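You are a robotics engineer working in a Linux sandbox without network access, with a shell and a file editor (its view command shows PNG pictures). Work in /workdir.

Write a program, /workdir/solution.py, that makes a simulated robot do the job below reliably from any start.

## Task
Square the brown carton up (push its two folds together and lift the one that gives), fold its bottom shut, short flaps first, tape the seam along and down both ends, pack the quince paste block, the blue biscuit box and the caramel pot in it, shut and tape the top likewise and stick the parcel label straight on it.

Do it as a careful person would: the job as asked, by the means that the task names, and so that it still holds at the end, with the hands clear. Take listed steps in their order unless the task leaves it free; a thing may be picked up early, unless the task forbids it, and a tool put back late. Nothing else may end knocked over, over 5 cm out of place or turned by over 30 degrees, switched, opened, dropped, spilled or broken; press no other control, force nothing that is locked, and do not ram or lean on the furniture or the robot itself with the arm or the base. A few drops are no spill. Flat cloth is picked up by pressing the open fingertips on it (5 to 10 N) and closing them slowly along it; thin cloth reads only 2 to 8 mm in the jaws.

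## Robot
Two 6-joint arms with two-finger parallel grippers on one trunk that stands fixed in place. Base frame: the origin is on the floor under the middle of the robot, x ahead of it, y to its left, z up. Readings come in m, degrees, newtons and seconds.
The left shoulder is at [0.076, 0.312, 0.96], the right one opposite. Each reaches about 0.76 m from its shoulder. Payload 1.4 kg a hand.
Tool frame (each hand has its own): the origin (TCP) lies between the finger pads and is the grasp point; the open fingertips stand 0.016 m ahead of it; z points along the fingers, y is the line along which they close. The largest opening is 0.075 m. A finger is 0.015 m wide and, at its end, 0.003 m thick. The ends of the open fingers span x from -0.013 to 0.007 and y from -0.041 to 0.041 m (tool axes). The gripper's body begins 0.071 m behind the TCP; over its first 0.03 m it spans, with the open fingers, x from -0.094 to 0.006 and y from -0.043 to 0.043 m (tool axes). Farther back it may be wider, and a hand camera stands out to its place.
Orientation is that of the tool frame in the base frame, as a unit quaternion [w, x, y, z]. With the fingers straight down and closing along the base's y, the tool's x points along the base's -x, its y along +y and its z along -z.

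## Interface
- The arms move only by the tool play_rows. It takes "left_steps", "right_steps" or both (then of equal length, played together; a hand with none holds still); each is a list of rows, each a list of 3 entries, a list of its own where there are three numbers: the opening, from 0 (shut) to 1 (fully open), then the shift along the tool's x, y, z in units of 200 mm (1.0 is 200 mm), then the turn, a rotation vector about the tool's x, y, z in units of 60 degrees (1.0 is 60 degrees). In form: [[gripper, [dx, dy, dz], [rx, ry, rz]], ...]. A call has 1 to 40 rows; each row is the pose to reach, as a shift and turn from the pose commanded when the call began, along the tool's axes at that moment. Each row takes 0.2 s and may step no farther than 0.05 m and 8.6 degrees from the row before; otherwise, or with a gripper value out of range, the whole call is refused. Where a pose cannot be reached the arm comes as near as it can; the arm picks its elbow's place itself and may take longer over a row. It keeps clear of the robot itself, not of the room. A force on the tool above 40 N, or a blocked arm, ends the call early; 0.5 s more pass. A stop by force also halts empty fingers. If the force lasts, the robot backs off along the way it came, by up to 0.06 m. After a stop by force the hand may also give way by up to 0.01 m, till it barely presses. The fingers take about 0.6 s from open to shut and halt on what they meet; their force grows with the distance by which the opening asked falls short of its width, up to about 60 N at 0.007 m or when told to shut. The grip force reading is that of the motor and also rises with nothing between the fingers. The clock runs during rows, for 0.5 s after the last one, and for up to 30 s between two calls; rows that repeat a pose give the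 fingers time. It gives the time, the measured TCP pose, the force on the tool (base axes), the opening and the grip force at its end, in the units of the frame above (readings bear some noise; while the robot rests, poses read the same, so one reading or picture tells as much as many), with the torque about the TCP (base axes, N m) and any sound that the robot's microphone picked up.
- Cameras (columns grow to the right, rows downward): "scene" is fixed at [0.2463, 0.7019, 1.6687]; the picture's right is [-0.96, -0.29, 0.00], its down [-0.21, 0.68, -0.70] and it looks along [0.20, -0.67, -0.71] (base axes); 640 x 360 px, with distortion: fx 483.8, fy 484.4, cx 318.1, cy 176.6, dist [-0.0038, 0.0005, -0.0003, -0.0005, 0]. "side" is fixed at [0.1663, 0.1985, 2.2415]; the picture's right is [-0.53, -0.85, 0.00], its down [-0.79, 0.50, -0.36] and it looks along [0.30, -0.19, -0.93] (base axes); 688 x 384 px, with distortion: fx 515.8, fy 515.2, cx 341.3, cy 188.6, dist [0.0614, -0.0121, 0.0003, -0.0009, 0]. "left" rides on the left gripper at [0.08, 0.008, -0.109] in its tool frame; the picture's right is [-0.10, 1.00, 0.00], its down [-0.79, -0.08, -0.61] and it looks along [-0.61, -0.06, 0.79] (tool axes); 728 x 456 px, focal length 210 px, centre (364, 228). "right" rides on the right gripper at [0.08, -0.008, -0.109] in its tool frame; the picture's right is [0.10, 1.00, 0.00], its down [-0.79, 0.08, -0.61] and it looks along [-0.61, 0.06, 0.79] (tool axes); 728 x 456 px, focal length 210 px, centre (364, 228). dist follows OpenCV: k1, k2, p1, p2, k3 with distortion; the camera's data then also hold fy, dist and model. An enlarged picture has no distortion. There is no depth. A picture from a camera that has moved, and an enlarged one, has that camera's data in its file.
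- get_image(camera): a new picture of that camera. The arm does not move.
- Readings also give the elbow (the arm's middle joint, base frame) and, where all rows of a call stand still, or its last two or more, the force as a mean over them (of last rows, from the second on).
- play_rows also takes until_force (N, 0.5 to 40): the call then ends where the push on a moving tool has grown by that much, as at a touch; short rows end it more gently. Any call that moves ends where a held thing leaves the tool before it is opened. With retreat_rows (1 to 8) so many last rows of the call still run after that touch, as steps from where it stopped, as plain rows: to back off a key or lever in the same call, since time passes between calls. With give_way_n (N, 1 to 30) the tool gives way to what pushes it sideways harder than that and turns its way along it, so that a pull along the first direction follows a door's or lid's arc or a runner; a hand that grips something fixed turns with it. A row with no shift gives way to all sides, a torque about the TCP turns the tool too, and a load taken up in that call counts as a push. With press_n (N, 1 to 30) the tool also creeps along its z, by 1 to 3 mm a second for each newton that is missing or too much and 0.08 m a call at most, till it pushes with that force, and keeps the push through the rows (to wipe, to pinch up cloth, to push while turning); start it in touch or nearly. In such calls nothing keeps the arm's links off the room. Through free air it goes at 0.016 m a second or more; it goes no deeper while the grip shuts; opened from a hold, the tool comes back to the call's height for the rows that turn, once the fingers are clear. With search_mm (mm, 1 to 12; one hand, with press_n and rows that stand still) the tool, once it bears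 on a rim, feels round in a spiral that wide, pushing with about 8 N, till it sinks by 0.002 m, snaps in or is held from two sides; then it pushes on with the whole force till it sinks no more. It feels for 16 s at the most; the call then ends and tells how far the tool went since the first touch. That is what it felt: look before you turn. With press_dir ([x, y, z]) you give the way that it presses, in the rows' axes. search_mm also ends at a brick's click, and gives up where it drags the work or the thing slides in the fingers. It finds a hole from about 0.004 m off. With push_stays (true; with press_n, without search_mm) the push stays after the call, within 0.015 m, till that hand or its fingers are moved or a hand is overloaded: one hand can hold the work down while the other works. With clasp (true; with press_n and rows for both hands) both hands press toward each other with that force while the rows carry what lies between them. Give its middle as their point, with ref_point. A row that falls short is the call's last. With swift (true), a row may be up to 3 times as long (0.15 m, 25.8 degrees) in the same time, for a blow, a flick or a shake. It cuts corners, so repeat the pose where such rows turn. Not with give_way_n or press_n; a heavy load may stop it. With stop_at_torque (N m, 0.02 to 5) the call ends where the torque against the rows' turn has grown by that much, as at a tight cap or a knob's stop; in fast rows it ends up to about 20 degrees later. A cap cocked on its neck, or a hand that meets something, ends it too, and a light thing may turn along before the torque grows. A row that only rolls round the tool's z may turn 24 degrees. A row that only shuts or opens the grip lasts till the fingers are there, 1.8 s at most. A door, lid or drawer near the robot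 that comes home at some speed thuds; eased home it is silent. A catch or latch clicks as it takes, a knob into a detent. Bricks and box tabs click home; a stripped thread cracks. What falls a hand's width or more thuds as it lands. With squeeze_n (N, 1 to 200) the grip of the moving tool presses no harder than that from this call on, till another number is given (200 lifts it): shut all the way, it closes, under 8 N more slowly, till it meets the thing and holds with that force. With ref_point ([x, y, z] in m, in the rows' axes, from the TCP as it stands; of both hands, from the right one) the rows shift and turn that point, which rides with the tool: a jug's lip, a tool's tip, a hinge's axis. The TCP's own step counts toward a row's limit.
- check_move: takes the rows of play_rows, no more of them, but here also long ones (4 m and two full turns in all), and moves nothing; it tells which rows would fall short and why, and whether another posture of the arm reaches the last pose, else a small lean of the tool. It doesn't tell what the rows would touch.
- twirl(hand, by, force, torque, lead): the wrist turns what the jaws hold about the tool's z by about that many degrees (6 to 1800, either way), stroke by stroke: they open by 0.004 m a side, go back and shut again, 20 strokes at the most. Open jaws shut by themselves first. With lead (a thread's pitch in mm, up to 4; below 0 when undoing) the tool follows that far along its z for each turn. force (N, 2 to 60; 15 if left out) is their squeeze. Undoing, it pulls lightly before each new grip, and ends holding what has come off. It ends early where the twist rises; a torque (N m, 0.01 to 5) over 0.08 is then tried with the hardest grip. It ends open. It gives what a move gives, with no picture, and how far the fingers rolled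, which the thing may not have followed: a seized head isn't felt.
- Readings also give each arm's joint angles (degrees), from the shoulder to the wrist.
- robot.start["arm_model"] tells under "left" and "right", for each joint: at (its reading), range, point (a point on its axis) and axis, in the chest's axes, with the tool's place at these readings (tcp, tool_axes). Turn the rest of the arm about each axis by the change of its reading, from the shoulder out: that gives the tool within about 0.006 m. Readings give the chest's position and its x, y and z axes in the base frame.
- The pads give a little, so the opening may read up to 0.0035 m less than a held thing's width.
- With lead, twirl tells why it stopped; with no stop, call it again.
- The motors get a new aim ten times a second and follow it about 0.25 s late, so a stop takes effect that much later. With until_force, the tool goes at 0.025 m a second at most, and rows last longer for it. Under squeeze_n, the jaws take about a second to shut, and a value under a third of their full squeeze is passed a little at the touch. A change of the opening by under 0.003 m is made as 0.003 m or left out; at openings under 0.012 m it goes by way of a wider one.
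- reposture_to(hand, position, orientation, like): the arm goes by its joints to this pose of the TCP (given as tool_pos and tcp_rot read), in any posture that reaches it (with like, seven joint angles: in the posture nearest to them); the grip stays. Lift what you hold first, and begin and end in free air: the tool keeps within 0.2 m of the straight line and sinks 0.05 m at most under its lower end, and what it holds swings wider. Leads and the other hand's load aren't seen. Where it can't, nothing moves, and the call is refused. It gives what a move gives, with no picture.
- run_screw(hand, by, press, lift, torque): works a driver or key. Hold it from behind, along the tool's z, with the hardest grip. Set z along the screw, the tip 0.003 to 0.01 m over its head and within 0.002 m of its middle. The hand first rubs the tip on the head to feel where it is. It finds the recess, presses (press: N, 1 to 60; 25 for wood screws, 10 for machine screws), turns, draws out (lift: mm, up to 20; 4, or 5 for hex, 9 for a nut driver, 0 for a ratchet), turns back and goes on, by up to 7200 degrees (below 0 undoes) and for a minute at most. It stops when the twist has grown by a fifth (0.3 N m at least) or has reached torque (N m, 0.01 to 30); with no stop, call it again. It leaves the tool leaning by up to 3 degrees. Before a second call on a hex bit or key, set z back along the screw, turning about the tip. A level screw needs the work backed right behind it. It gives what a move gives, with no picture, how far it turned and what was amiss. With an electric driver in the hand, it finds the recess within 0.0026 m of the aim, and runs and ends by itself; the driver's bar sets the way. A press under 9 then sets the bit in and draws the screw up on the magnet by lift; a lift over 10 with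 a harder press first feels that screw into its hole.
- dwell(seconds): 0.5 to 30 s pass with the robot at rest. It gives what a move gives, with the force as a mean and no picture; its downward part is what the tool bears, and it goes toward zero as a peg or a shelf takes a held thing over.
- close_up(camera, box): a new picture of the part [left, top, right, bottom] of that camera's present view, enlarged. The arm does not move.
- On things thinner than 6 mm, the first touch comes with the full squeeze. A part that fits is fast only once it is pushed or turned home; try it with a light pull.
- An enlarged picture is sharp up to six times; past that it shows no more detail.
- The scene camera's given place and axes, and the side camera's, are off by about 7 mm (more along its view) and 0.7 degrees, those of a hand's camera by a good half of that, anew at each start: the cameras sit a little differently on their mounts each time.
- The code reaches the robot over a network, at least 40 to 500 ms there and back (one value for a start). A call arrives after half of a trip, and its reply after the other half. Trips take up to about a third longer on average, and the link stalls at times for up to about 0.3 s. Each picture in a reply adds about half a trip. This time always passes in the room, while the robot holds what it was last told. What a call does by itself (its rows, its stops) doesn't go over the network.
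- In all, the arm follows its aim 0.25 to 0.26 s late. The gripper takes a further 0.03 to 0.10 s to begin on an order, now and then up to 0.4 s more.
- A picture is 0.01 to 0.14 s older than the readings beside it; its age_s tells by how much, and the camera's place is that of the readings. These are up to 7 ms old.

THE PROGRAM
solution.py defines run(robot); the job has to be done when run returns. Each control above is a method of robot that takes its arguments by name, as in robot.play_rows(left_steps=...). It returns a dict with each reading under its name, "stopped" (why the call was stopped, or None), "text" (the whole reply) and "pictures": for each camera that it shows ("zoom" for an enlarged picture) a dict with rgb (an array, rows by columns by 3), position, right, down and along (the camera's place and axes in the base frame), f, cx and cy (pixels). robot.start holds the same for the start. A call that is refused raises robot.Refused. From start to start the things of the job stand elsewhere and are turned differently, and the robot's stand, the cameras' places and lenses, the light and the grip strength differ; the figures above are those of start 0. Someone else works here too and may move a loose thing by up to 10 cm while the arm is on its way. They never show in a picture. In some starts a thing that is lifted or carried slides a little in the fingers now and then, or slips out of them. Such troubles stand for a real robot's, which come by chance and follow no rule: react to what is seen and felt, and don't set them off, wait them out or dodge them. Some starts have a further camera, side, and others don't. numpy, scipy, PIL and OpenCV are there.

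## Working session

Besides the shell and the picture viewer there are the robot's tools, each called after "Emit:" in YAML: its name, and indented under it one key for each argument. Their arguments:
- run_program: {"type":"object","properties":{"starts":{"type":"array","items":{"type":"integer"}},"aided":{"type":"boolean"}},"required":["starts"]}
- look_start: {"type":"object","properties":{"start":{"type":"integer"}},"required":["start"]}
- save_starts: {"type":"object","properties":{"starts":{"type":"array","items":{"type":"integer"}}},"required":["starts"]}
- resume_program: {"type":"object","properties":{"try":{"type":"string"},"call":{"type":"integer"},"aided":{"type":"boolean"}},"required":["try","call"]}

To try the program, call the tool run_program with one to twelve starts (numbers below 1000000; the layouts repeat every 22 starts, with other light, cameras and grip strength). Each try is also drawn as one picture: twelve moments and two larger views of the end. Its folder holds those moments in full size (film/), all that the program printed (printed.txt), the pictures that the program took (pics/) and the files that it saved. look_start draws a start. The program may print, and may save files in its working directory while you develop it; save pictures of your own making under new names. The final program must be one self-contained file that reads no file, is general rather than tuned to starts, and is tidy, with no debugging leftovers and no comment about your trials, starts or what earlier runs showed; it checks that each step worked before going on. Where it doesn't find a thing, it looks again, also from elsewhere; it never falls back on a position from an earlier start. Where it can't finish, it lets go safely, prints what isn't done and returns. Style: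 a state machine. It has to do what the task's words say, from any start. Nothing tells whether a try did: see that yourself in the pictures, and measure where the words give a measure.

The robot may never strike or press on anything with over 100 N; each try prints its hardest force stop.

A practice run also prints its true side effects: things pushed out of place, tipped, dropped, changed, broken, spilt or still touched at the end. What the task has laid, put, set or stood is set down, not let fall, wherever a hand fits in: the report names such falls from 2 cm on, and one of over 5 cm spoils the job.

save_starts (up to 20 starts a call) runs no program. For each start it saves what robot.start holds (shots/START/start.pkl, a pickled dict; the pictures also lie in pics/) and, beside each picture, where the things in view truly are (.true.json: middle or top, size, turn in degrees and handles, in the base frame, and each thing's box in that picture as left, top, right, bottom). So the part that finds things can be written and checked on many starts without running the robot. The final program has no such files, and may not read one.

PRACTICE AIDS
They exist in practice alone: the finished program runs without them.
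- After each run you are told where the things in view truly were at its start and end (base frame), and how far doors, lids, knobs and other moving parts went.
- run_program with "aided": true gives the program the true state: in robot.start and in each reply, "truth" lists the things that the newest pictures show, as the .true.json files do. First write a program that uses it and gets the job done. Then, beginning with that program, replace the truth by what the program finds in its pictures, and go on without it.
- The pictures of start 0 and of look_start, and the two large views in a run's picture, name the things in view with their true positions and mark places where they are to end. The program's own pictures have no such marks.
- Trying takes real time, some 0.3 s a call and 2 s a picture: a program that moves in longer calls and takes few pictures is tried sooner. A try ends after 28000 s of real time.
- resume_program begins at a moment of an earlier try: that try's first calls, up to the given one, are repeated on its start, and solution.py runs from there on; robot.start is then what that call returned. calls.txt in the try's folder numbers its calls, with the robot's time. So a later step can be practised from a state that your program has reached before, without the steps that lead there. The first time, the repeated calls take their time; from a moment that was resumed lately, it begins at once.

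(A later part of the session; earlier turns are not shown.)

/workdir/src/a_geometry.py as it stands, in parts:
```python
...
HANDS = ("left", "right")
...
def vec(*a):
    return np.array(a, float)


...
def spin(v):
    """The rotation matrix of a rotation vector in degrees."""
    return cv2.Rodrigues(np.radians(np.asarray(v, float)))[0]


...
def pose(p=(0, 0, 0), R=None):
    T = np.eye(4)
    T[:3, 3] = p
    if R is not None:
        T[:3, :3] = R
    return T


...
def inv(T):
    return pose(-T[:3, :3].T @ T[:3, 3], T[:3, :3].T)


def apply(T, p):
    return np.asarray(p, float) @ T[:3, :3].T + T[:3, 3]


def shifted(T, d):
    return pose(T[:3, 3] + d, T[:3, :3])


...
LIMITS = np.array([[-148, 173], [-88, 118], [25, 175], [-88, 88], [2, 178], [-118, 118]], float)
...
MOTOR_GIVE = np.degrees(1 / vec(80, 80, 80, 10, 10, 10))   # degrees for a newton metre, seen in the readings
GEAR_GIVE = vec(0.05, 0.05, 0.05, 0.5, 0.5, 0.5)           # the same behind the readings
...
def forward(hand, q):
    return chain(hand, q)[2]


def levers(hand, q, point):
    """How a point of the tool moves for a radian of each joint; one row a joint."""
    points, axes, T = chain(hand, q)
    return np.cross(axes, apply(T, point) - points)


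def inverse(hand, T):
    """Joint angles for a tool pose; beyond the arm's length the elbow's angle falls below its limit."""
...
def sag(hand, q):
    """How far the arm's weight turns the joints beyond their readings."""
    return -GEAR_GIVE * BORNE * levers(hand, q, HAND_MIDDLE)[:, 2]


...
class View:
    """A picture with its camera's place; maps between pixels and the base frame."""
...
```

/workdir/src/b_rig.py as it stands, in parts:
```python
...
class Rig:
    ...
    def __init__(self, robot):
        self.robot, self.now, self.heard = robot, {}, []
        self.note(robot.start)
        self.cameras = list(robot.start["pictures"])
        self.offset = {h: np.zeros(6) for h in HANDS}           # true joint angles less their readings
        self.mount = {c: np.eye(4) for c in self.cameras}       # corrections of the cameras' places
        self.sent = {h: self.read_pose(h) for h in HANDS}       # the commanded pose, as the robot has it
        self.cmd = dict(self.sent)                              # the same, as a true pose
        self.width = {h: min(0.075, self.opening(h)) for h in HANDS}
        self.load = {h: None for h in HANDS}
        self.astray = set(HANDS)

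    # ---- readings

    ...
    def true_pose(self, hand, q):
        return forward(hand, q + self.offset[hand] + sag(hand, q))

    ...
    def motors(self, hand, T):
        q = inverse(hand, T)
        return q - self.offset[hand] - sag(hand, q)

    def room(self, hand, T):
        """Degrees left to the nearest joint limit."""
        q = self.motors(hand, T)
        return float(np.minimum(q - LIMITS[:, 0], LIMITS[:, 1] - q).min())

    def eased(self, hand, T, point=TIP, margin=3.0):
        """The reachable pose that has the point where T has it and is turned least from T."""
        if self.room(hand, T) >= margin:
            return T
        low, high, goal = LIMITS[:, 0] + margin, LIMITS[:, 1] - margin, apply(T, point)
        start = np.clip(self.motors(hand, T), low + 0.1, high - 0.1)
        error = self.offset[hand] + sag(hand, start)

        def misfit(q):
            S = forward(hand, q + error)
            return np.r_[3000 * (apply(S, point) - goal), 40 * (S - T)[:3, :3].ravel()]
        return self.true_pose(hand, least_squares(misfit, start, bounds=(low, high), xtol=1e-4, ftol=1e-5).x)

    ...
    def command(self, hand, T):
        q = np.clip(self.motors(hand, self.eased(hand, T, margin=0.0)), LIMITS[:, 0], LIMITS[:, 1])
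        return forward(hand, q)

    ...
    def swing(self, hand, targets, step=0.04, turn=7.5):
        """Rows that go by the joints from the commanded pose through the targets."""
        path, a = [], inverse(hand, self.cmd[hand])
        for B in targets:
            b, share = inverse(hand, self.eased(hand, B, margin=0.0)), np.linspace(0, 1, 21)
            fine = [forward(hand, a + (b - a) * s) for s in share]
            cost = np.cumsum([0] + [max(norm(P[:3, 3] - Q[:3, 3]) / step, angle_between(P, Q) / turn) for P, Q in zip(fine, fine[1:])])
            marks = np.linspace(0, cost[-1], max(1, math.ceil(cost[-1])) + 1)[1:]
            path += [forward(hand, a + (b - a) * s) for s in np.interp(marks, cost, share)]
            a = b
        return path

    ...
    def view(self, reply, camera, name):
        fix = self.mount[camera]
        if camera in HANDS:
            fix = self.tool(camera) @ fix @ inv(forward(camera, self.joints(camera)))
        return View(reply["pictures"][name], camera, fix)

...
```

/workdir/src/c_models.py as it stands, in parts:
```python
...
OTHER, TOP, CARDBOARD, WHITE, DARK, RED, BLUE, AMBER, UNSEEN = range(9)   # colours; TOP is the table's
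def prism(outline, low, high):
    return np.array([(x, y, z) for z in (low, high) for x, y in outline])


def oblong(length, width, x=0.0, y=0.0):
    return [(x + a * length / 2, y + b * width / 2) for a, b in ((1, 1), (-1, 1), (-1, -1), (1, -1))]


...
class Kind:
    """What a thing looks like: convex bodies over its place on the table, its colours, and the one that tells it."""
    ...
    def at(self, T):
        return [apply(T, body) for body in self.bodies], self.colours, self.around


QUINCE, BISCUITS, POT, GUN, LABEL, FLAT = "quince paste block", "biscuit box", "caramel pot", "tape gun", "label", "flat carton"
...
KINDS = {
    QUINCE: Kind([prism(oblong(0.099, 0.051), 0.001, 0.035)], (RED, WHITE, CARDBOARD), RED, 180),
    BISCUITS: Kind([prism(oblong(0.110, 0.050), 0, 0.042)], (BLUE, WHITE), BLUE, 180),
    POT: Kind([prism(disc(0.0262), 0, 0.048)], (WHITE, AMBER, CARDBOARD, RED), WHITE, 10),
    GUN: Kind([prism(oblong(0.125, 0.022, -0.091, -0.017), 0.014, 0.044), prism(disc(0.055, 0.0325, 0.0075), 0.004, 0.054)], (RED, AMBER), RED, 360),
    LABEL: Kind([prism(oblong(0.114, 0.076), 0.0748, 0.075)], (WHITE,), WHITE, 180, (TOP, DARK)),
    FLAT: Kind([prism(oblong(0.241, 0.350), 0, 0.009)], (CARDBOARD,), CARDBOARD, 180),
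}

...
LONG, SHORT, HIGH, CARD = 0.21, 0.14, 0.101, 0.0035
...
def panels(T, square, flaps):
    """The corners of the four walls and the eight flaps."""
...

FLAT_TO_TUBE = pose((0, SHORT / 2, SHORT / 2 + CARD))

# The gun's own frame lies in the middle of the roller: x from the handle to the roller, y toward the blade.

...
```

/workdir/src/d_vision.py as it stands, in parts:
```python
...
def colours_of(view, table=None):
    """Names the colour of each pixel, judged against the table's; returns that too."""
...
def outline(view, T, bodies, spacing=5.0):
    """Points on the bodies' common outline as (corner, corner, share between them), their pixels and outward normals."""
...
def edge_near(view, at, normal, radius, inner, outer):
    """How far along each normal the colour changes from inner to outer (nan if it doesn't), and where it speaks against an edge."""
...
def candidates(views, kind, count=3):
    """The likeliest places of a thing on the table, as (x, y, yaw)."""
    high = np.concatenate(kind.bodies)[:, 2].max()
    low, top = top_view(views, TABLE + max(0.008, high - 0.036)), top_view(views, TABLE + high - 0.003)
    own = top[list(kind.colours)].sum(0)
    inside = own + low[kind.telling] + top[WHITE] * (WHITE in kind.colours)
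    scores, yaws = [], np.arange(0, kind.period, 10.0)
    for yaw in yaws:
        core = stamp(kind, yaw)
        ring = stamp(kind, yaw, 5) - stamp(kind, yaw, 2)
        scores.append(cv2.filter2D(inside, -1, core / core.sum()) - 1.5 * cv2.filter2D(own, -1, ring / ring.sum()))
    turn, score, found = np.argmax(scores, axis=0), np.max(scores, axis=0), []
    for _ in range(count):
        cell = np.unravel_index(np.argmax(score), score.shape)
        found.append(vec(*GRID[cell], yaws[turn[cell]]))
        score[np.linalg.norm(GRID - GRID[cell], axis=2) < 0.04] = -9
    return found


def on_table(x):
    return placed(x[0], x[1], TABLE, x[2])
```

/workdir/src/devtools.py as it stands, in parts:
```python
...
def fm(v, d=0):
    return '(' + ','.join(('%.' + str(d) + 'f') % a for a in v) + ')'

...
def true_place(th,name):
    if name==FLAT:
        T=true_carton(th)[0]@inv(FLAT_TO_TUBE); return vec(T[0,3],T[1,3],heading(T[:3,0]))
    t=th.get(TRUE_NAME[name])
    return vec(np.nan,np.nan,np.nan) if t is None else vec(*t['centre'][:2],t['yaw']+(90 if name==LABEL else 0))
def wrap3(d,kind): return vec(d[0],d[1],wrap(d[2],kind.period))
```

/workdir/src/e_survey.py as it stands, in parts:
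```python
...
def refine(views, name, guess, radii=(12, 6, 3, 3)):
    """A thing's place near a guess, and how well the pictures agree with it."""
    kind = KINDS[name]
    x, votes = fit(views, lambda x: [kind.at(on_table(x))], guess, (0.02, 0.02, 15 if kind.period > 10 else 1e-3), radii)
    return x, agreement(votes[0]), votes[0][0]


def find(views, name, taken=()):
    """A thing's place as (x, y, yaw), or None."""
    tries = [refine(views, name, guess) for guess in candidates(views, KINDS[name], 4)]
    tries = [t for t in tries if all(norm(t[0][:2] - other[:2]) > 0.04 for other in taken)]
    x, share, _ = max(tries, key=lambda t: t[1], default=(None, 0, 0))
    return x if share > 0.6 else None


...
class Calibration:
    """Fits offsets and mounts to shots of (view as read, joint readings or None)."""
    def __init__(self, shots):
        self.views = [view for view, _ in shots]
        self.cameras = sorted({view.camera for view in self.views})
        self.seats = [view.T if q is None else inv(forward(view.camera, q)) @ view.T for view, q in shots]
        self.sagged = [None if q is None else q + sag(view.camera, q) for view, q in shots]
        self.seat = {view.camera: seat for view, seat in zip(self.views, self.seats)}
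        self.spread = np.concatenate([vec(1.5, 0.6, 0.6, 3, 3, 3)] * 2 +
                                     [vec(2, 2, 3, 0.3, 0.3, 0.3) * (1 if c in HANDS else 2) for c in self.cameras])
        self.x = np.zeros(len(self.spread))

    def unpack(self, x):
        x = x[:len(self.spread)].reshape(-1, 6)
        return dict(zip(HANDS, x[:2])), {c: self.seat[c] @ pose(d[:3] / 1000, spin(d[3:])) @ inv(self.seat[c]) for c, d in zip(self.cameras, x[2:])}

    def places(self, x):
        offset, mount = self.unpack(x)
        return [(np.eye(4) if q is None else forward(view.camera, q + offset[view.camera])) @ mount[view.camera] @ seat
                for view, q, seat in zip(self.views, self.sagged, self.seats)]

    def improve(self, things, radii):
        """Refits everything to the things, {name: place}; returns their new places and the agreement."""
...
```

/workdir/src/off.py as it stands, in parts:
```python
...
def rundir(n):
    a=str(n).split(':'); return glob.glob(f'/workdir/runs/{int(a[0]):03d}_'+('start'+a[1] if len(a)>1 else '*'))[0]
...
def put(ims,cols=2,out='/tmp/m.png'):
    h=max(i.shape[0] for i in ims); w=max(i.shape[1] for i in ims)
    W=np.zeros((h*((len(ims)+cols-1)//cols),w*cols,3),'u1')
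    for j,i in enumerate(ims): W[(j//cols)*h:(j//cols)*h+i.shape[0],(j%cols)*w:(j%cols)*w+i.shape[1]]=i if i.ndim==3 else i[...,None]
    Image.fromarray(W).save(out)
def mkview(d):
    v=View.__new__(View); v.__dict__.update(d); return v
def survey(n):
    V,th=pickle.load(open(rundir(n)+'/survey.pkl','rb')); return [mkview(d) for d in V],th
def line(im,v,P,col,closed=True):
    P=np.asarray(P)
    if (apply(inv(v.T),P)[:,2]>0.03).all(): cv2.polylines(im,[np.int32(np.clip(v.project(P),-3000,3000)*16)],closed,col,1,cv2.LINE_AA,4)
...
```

```bash
cd /workdir/src; python3 - <<'E'
s=open('b_rig.py').read()
s=s.replace("""        self.mount = {c""","""        self.shift = {h: np.zeros(3) for h in HANDS}            # true places of the arms' feet less the given ones
        self.mount = {c""")
s=s.replace("return forward(hand, q + self.offset[hand] + sag(hand, q))","return shifted(forward(hand, q + self.offset[hand] + sag(hand, q)), self.shift[hand])")
s=s.replace("""        q = inverse(hand, T)
        return q - self.offset""","""        q = inverse(hand, shifted(T, -self.shift[hand]))
        return q - self.offset""")
s=s.replace("margin, apply(T, point)\n","margin, apply(T, point) - self.shift[hand]\n")
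s=s.replace("""        q = inverse(hand, T)
        q = q + (MOTOR_GIVE + GEAR_GIVE) * sum(levers(hand, q, p) @ f for f, p in loads)
        return forward(hand, np.clip(q, LIMITS[:, 0] + self.offset[hand], LIMITS[:, 1] + self.offset[hand]))""","""        q = self.motors(hand, T)
        q = q + (MOTOR_GIVE + GEAR_GIVE) * sum(levers(hand, q + self.offset[hand], p) @ f for f, p in loads)
        return self.true_pose(hand, np.clip(q, LIMITS[:, 0] + 1, LIMITS[:, 1] - 1))""")
s=s.replace("path, a = [], inverse(hand, self.cmd[hand])","path, a = [], self.motors(hand, self.cmd[hand])").replace("b, share = inverse(hand, self.eased(hand, B, margin=0.0)), np","b, share = self.motors(hand, self.eased(hand, B, margin=0.5)), np").replace("fine = [forward(hand, a","fine = [self.true_pose(hand, a").replace("path += [forward(hand, a","path += [self.true_pose(hand, a")
s=s.replace("q = np.clip(self.motors(hand, self.eased(hand, T, margin=0.0)), LIMITS[:, 0], LIMITS[:, 1])\n        return forward(hand, q)","return forward(hand, self.motors(hand, self.eased(hand, T, margin=0.5)))")
s=s.replace("""        return View(reply["pictures"][name], camera, fix)""","""        view = View(reply["pictures"][name], camera, fix)
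        view.colours, self.table_tone[camera] = colours_of(view, self.table_tone.get(camera) if name == "zoom" else None)
        return view""").replace("        self.astray = set(HANDS)\n","        self.astray = set(HANDS)\n        self.table_tone = {}\n")
open('b_rig.py','w').write(s)
s=open('c_models.py').read()
s=s.replace("    FLAT: Kind([prism(oblong(0.241, 0.350), 0, 0.009)], (CARDBOARD,), CARDBOARD, 180),\n","").replace("FLAT_TO_TUBE = pose((0, SHORT / 2, SHORT / 2 + CARD))\n","FLAT_TO_TUBE = pose((0, SHORT / 2, SHORT / 2 + CARD))\nKINDS[FLAT] = Kind(panels(FLAT_TO_TUBE, 2.0, {}), (CARDBOARD,), CARDBOARD, 180)\n")
open('c_models.py','w').write(s)
s=open('d_vision.py').read()
s=s.replace("np.arange(0, kind.period, 10.0)","np.arange(0, kind.period, 10.0) - kind.period // 20 * 10")
open('d_vision.py','w').write(s)
s=open('e_survey.py').read()
s=s.replace("""np.concatenate([vec(1.5, 0.6, 0.6, 3, 3, 3)] * 2 +
                                     [vec(2, 2, 3, 0.3, 0.3, 0.3) * (1 if c in HANDS else 2) for c in self.cameras])""","""np.concatenate([vec(0.7, 0.5, 0.6, 3, 2.5, 2.5)] * 2 + [vec(15, 8, 6, 15, 8, 6)] +
                                     [vec(2, 2, 3.5, 0.25, 0.25, 0.25) * (1 if c in HANDS else 1.7) for c in self.cameras])""")
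s=s.replace("""        return dict(zip(HANDS, x[:2])), {c: self.seat[c] @ pose(d[:3] / 1000, spin(d[3:])) @ inv(self.seat[c]) for c, d in zip(self.cameras, x[2:])}""","""        mount = {c: self.seat[c] @ pose(d[:3] / 1000, spin(d[3:])) @ inv(self.seat[c]) for c, d in zip(self.cameras, x[3:])}
        return dict(zip(HANDS, x[:2])), dict(zip(HANDS, x[2].reshape(2, 3) / 1000)), mount""")
s=s.replace("""        offset, mount = self.unpack(x)
        return [(np.eye(4) if q is None else forward(view.camera, q + offset[view.camera])) @ mount[view.camera] @ seat
                for view, q, seat in zip(self.views, self.sagged, self.seats)]""","""        offset, shift, mount = self.unpack(x)
        return [(np.eye(4) if q is None else shifted(forward(c, q + offset[c]), shift[c])) @ mount[c] @ seat
                for c, q, seat in zip((view.camera for view in self.views), self.sagged, self.seats)]""")
open('e_survey.py','w').write(s)
E
cat > /tmp/a.py <<'E'
exec(open('/workdir/src/off.py').read())
def rep(tag,things,th): print(tag,*[n[:4]+fm(wrap3(x-true_place(th,n),KINDS[n])*(1000,1000,1),1) for n,x in things.items()])
ims=[]
for s in (0,13,4):
    shots=[(mkview(d),q) for d,q in pickle.load(open(rundir('53:%d'%s)+'/shots.pkl','rb'))]; th=survey('53:%d'%s)[1]
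    shots=[k for k in shots if k[0].camera!='side']
    for v,q in shots: v.colours,t=colours_of(v)
    t0=time.time(); cal=Calibration(shots)
    things={FLAT:candidates([v for v in cal.views if v.camera not in HANDS],KINDS[FLAT])[0]}
    things,a=cal.improve(things,(40,30,20,10,5,3)); rep('%.2f'%a,things,th); print(fm(cal.x,1),time.time()-t0)
    for n in (BISCUITS,QUINCE,POT,GUN,LABEL):
        x=find(cal.views,n,things.values())
        if x is None: print('miss',n)
        else: things[n]=x
    things,a=cal.improve(things,(6,3,3)); rep('%.2f'%a,things,th); print(fm(cal.x,1),time.time()-t0)
    for h in HANDS: rep(h,{n:refine([v for v in cal.views if v.camera==h],n,x)[0] for n,x in things.items()},th)
    print([(n[:4],'%.2f %d'%refine(cal.views,n,x)[1:]) for n,x in things.items()])
    if s==13:
        for k in (1,8,9,11):
            v=cal.views[k]; im=cv2.resize(v.rgb[:300],None,fx=1,fy=1)
            for n,x in things.items():
                b,i,o=KINDS[n].at(on_table(x)); p=outline(v,v.T,b)
                if p:
                    sh,ag=edge_near(v,p[3],p[4],3,i,o)
                    for a,nn,d in zip(p[3],p[4],sh):
                        if not np.isnan(d): cv2.line(im,np.int32(a*16),np.int32((a+nn*d*8)*16),(0,255,0),1,cv2.LINE_AA,4)
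            ims.append(im)
put(ims,2)
E
python3 /tmp/a.py
```

```text
1.00 flat(-6.2,1.3,-0.1)
(0.6,-0.2,0.0,-5.3,1.6,-0.5,0.1,-0.4,0.1,2.0,1.4,-0.5,-28.6,3.0,6.4,3.4,5.1,3.0,-1.3,-1.7,-3.3,0.1,-0.1,-0.0,-0.1,-7.2,2.6,-0.0,0.1,0.1,-0.7,-1.6,2.0,0.7,-0.3,-0.2) 0.6478354930877686
0.99 flat(-4.5,3.6,-0.2) bisc(-3.9,3.9,-0.7) quin(-2.9,4.5,0.1) cara(-3.4,4.4,-3.0) tape(-4.9,8.1,0.4) labe(-5.1,2.7,-0.6)
(0.8,-0.3,0.2,-5.3,1.6,-0.6,0.1,-0.4,0.1,2.0,1.3,-0.4,-24.3,5.7,7.5,4.3,6.8,4.1,-1.2,-1.6,-3.5,0.1,-0.1,-0.0,-1.3,-7.9,2.5,-0.1,0.2,0.2,-0.2,-1.9,4.8,0.6,-0.4,-0.2) 2.513744354248047
left flat(-4.3,2.2,-0.2) bisc(-3.9,3.8,-0.7) quin(-2.8,4.7,-0.0) cara(-3.4,4.4,-3.0) tape(-5.7,12.1,1.5) labe(-4.7,3.5,-0.8)
right flat(-4.5,3.8,-0.1) bisc(-3.8,4.0,-0.7) quin(-5.3,-0.4,0.8) cara(-3.1,2.9,-3.0) tape(-4.8,7.6,0.4) labe(-6.3,1.8,-0.5)
[('flat', '1.00 2832'), ('bisc', '0.98 707'), ('quin', '0.96 466'), ('cara', '0.90 204'), ('tape', '0.95 564'), ('labe', '0.98 537')]
1.00 flat(2.3,-1.7,-0.2)
(-0.1,0.1,-0.1,-4.8,-0.3,3.4,-0.6,-0.3,0.6,-0.7,-0.9,1.6,-15.5,4.3,7.1,3.8,-0.1,6.9,0.5,-2.1,-1.6,-0.0,0.2,0.1,1.5,-4.6,3.8,-0.1,-0.3,-0.2,0.7,1.2,0.8,-0.1,0.1,-0.1) 0.6586449146270752
0.99 flat(4.0,0.7,-0.1) bisc(5.1,1.3,0.0) quin(5.1,2.7,0.7) cara(6.1,3.2,-5.0) tape(5.7,3.6,0.5) labe(4.1,0.8,-0.4)
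(0.0,0.3,-0.1,-4.8,-0.1,3.5,-0.4,-0.3,0.5,-0.6,-0.9,1.7,-13.0,6.1,10.1,4.9,0.5,7.9,0.5,-2.7,-1.5,-0.1,0.3,0.1,0.8,-5.3,4.6,-0.0,-0.2,-0.2,0.6,2.1,1.1,0.1,0.1,-0.3) 2.3680319786071777
left flat(3.9,-0.2,-0.1) bisc(5.2,1.4,-0.1) quin(5.2,2.8,0.6) cara(6.3,3.3,-5.0) tape(3.9,7.7,3.5) labe(4.1,1.6,-0.2)
right flat(4.0,1.0,-0.0) bisc(4.4,-0.2,0.2) quin(5.1,1.3,0.3) cara(6.6,4.4,-5.0) tape(5.3,4.1,0.8) labe(3.6,-0.6,-0.1)
[('flat', '0.99 2750'), ('bisc', '0.95 577'), ('quin', '0.97 435'), ('cara', '0.89 114'), ('tape', '0.95 550'), ('labe', '0.97 618')]
1.00 flat(-8.1,-1.5,0.0)
(0.5,-0.1,-0.3,0.4,1.9,-2.5,0.2,-0.6,0.4,3.3,1.2,-0.7,-6.4,0.2,6.9,9.1,0.9,0.5,0.2,-0.1,-5.1,0.1,0.1,0.1,-0.1,-4.2,0.5,0.2,0.4,0.3,-0.1,0.5,0.3,0.1,-0.1,-0.0) 0.6486220359802246
0.99 flat(-7.6,0.0,0.1) bisc(-7.2,-0.1,0.2) quin(-8.6,0.6,0.8) cara(-8.7,1.4,0.0) tape(nan,nan,nan) labe(-9.1,0.2,0.1)
(0.7,-0.3,0.4,0.1,2.1,-2.4,0.3,-0.5,0.5,3.0,1.2,-0.6,-3.8,-1.0,9.8,8.4,0.9,2.8,0.1,0.7,-6.8,-0.0,0.2,0.1,-1.3,-4.2,0.6,0.2,0.5,0.4,-0.3,0.9,2.1,0.2,-0.1,-0.1) 2.4973511695861816
left flat(-7.8,-3.2,0.0) bisc(-7.0,0.3,-0.0) quin(-8.6,0.6,0.8) cara(-8.7,1.8,0.0) tape(nan,nan,nan) labe(-9.1,1.9,0.3)
right flat(-7.6,0.4,0.1) bisc(-7.8,-0.7,0.5) quin(-8.8,1.0,1.0) cara(-9.3,0.2,0.0) tape(nan,nan,nan) labe(-9.3,-0.7,0.0)
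[('flat', '1.00 2786'), ('bisc', '0.97 695'), ('quin', '0.92 405'), ('cara', '0.97 338'), ('tape', '0.93 495'), ('labe', '0.97 547')]
```

View /tmp/m.png

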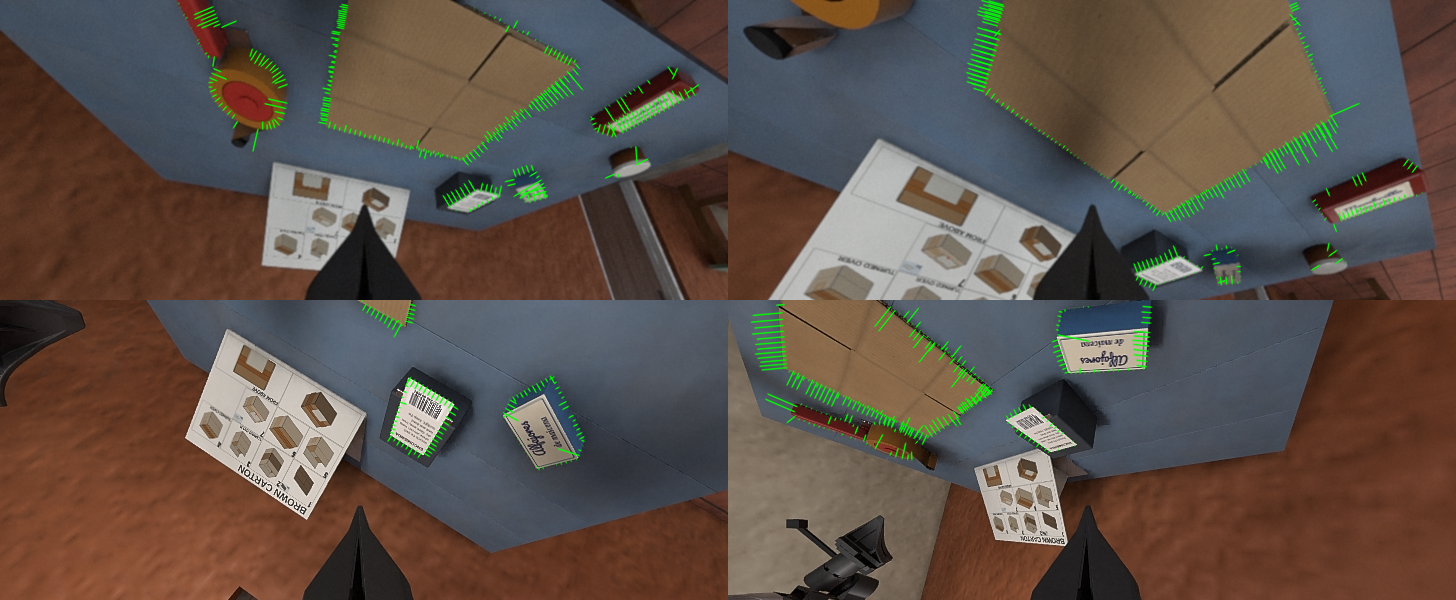

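```bash
cd /workdir; ls; wc -l src/*.py dev/*.py
```

```text
dev
mont.py
pics
runs
shots
solution.py
src
start0
   223 src/a_geometry.py
   218 src/b_rig.py
    88 src/c_models.py
   166 src/d_vision.py
   110 src/devtools.py
    65 src/e_survey.py
    16 src/mk.py
    52 src/off.py
    18 src/x1.py
    32 dev/ba1.py
    30 dev/ba2.py
   166 dev/base.py
    29 dev/cam.py
    36 dev/clear.py
   140 dev/devtools.py
    19 dev/e1.py
     8 dev/e10.py
     6 dev/e11.py
     5 dev/e12.py
     7 dev/e13.py
    10 dev/e14.py
    12 dev/e15.py
     8 dev/e16.py
    10 dev/e17.py
    17 dev/e18.py
    36 dev/e19.py
    29 dev/e2.py
    18 dev/e20.py
    19 dev/e21.py
    16 dev/e22.py
    25 dev/e23.py
    16 dev/e24.py
    15 dev/e25.py
    10 dev/e26.py
    10 dev/e27.py
    11 dev/e28.py
    18 dev/e29.py
     9 dev/e3.py
    11 dev/e30.py
    11 dev/e31.py
    11 dev/e32.py
     5 dev/e33.py
    10 dev/e34.py
    26 dev/e35.py
    16 dev/e4.py
    30 dev/e5.py
    19 dev/e6.py
    26 dev/e7.py
    17 dev/e8.py
    31 dev/e9.py
    18 dev/gunm.py
    20 dev/mk.py
    30 dev/model.py
    36 dev/off.py
    33 dev/opt.py
    91 dev/rig0.py
   140 dev/rig1.py
   136 dev/s1.py
   102 dev/s2.py
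    36 dev/s3.py
    15 dev/s4.py
    30 dev/s5.py
    44 dev/s6.py
    42 dev/s7.py
    75 dev/s8.py
    13 dev/test_kin.py
  2797 total
```

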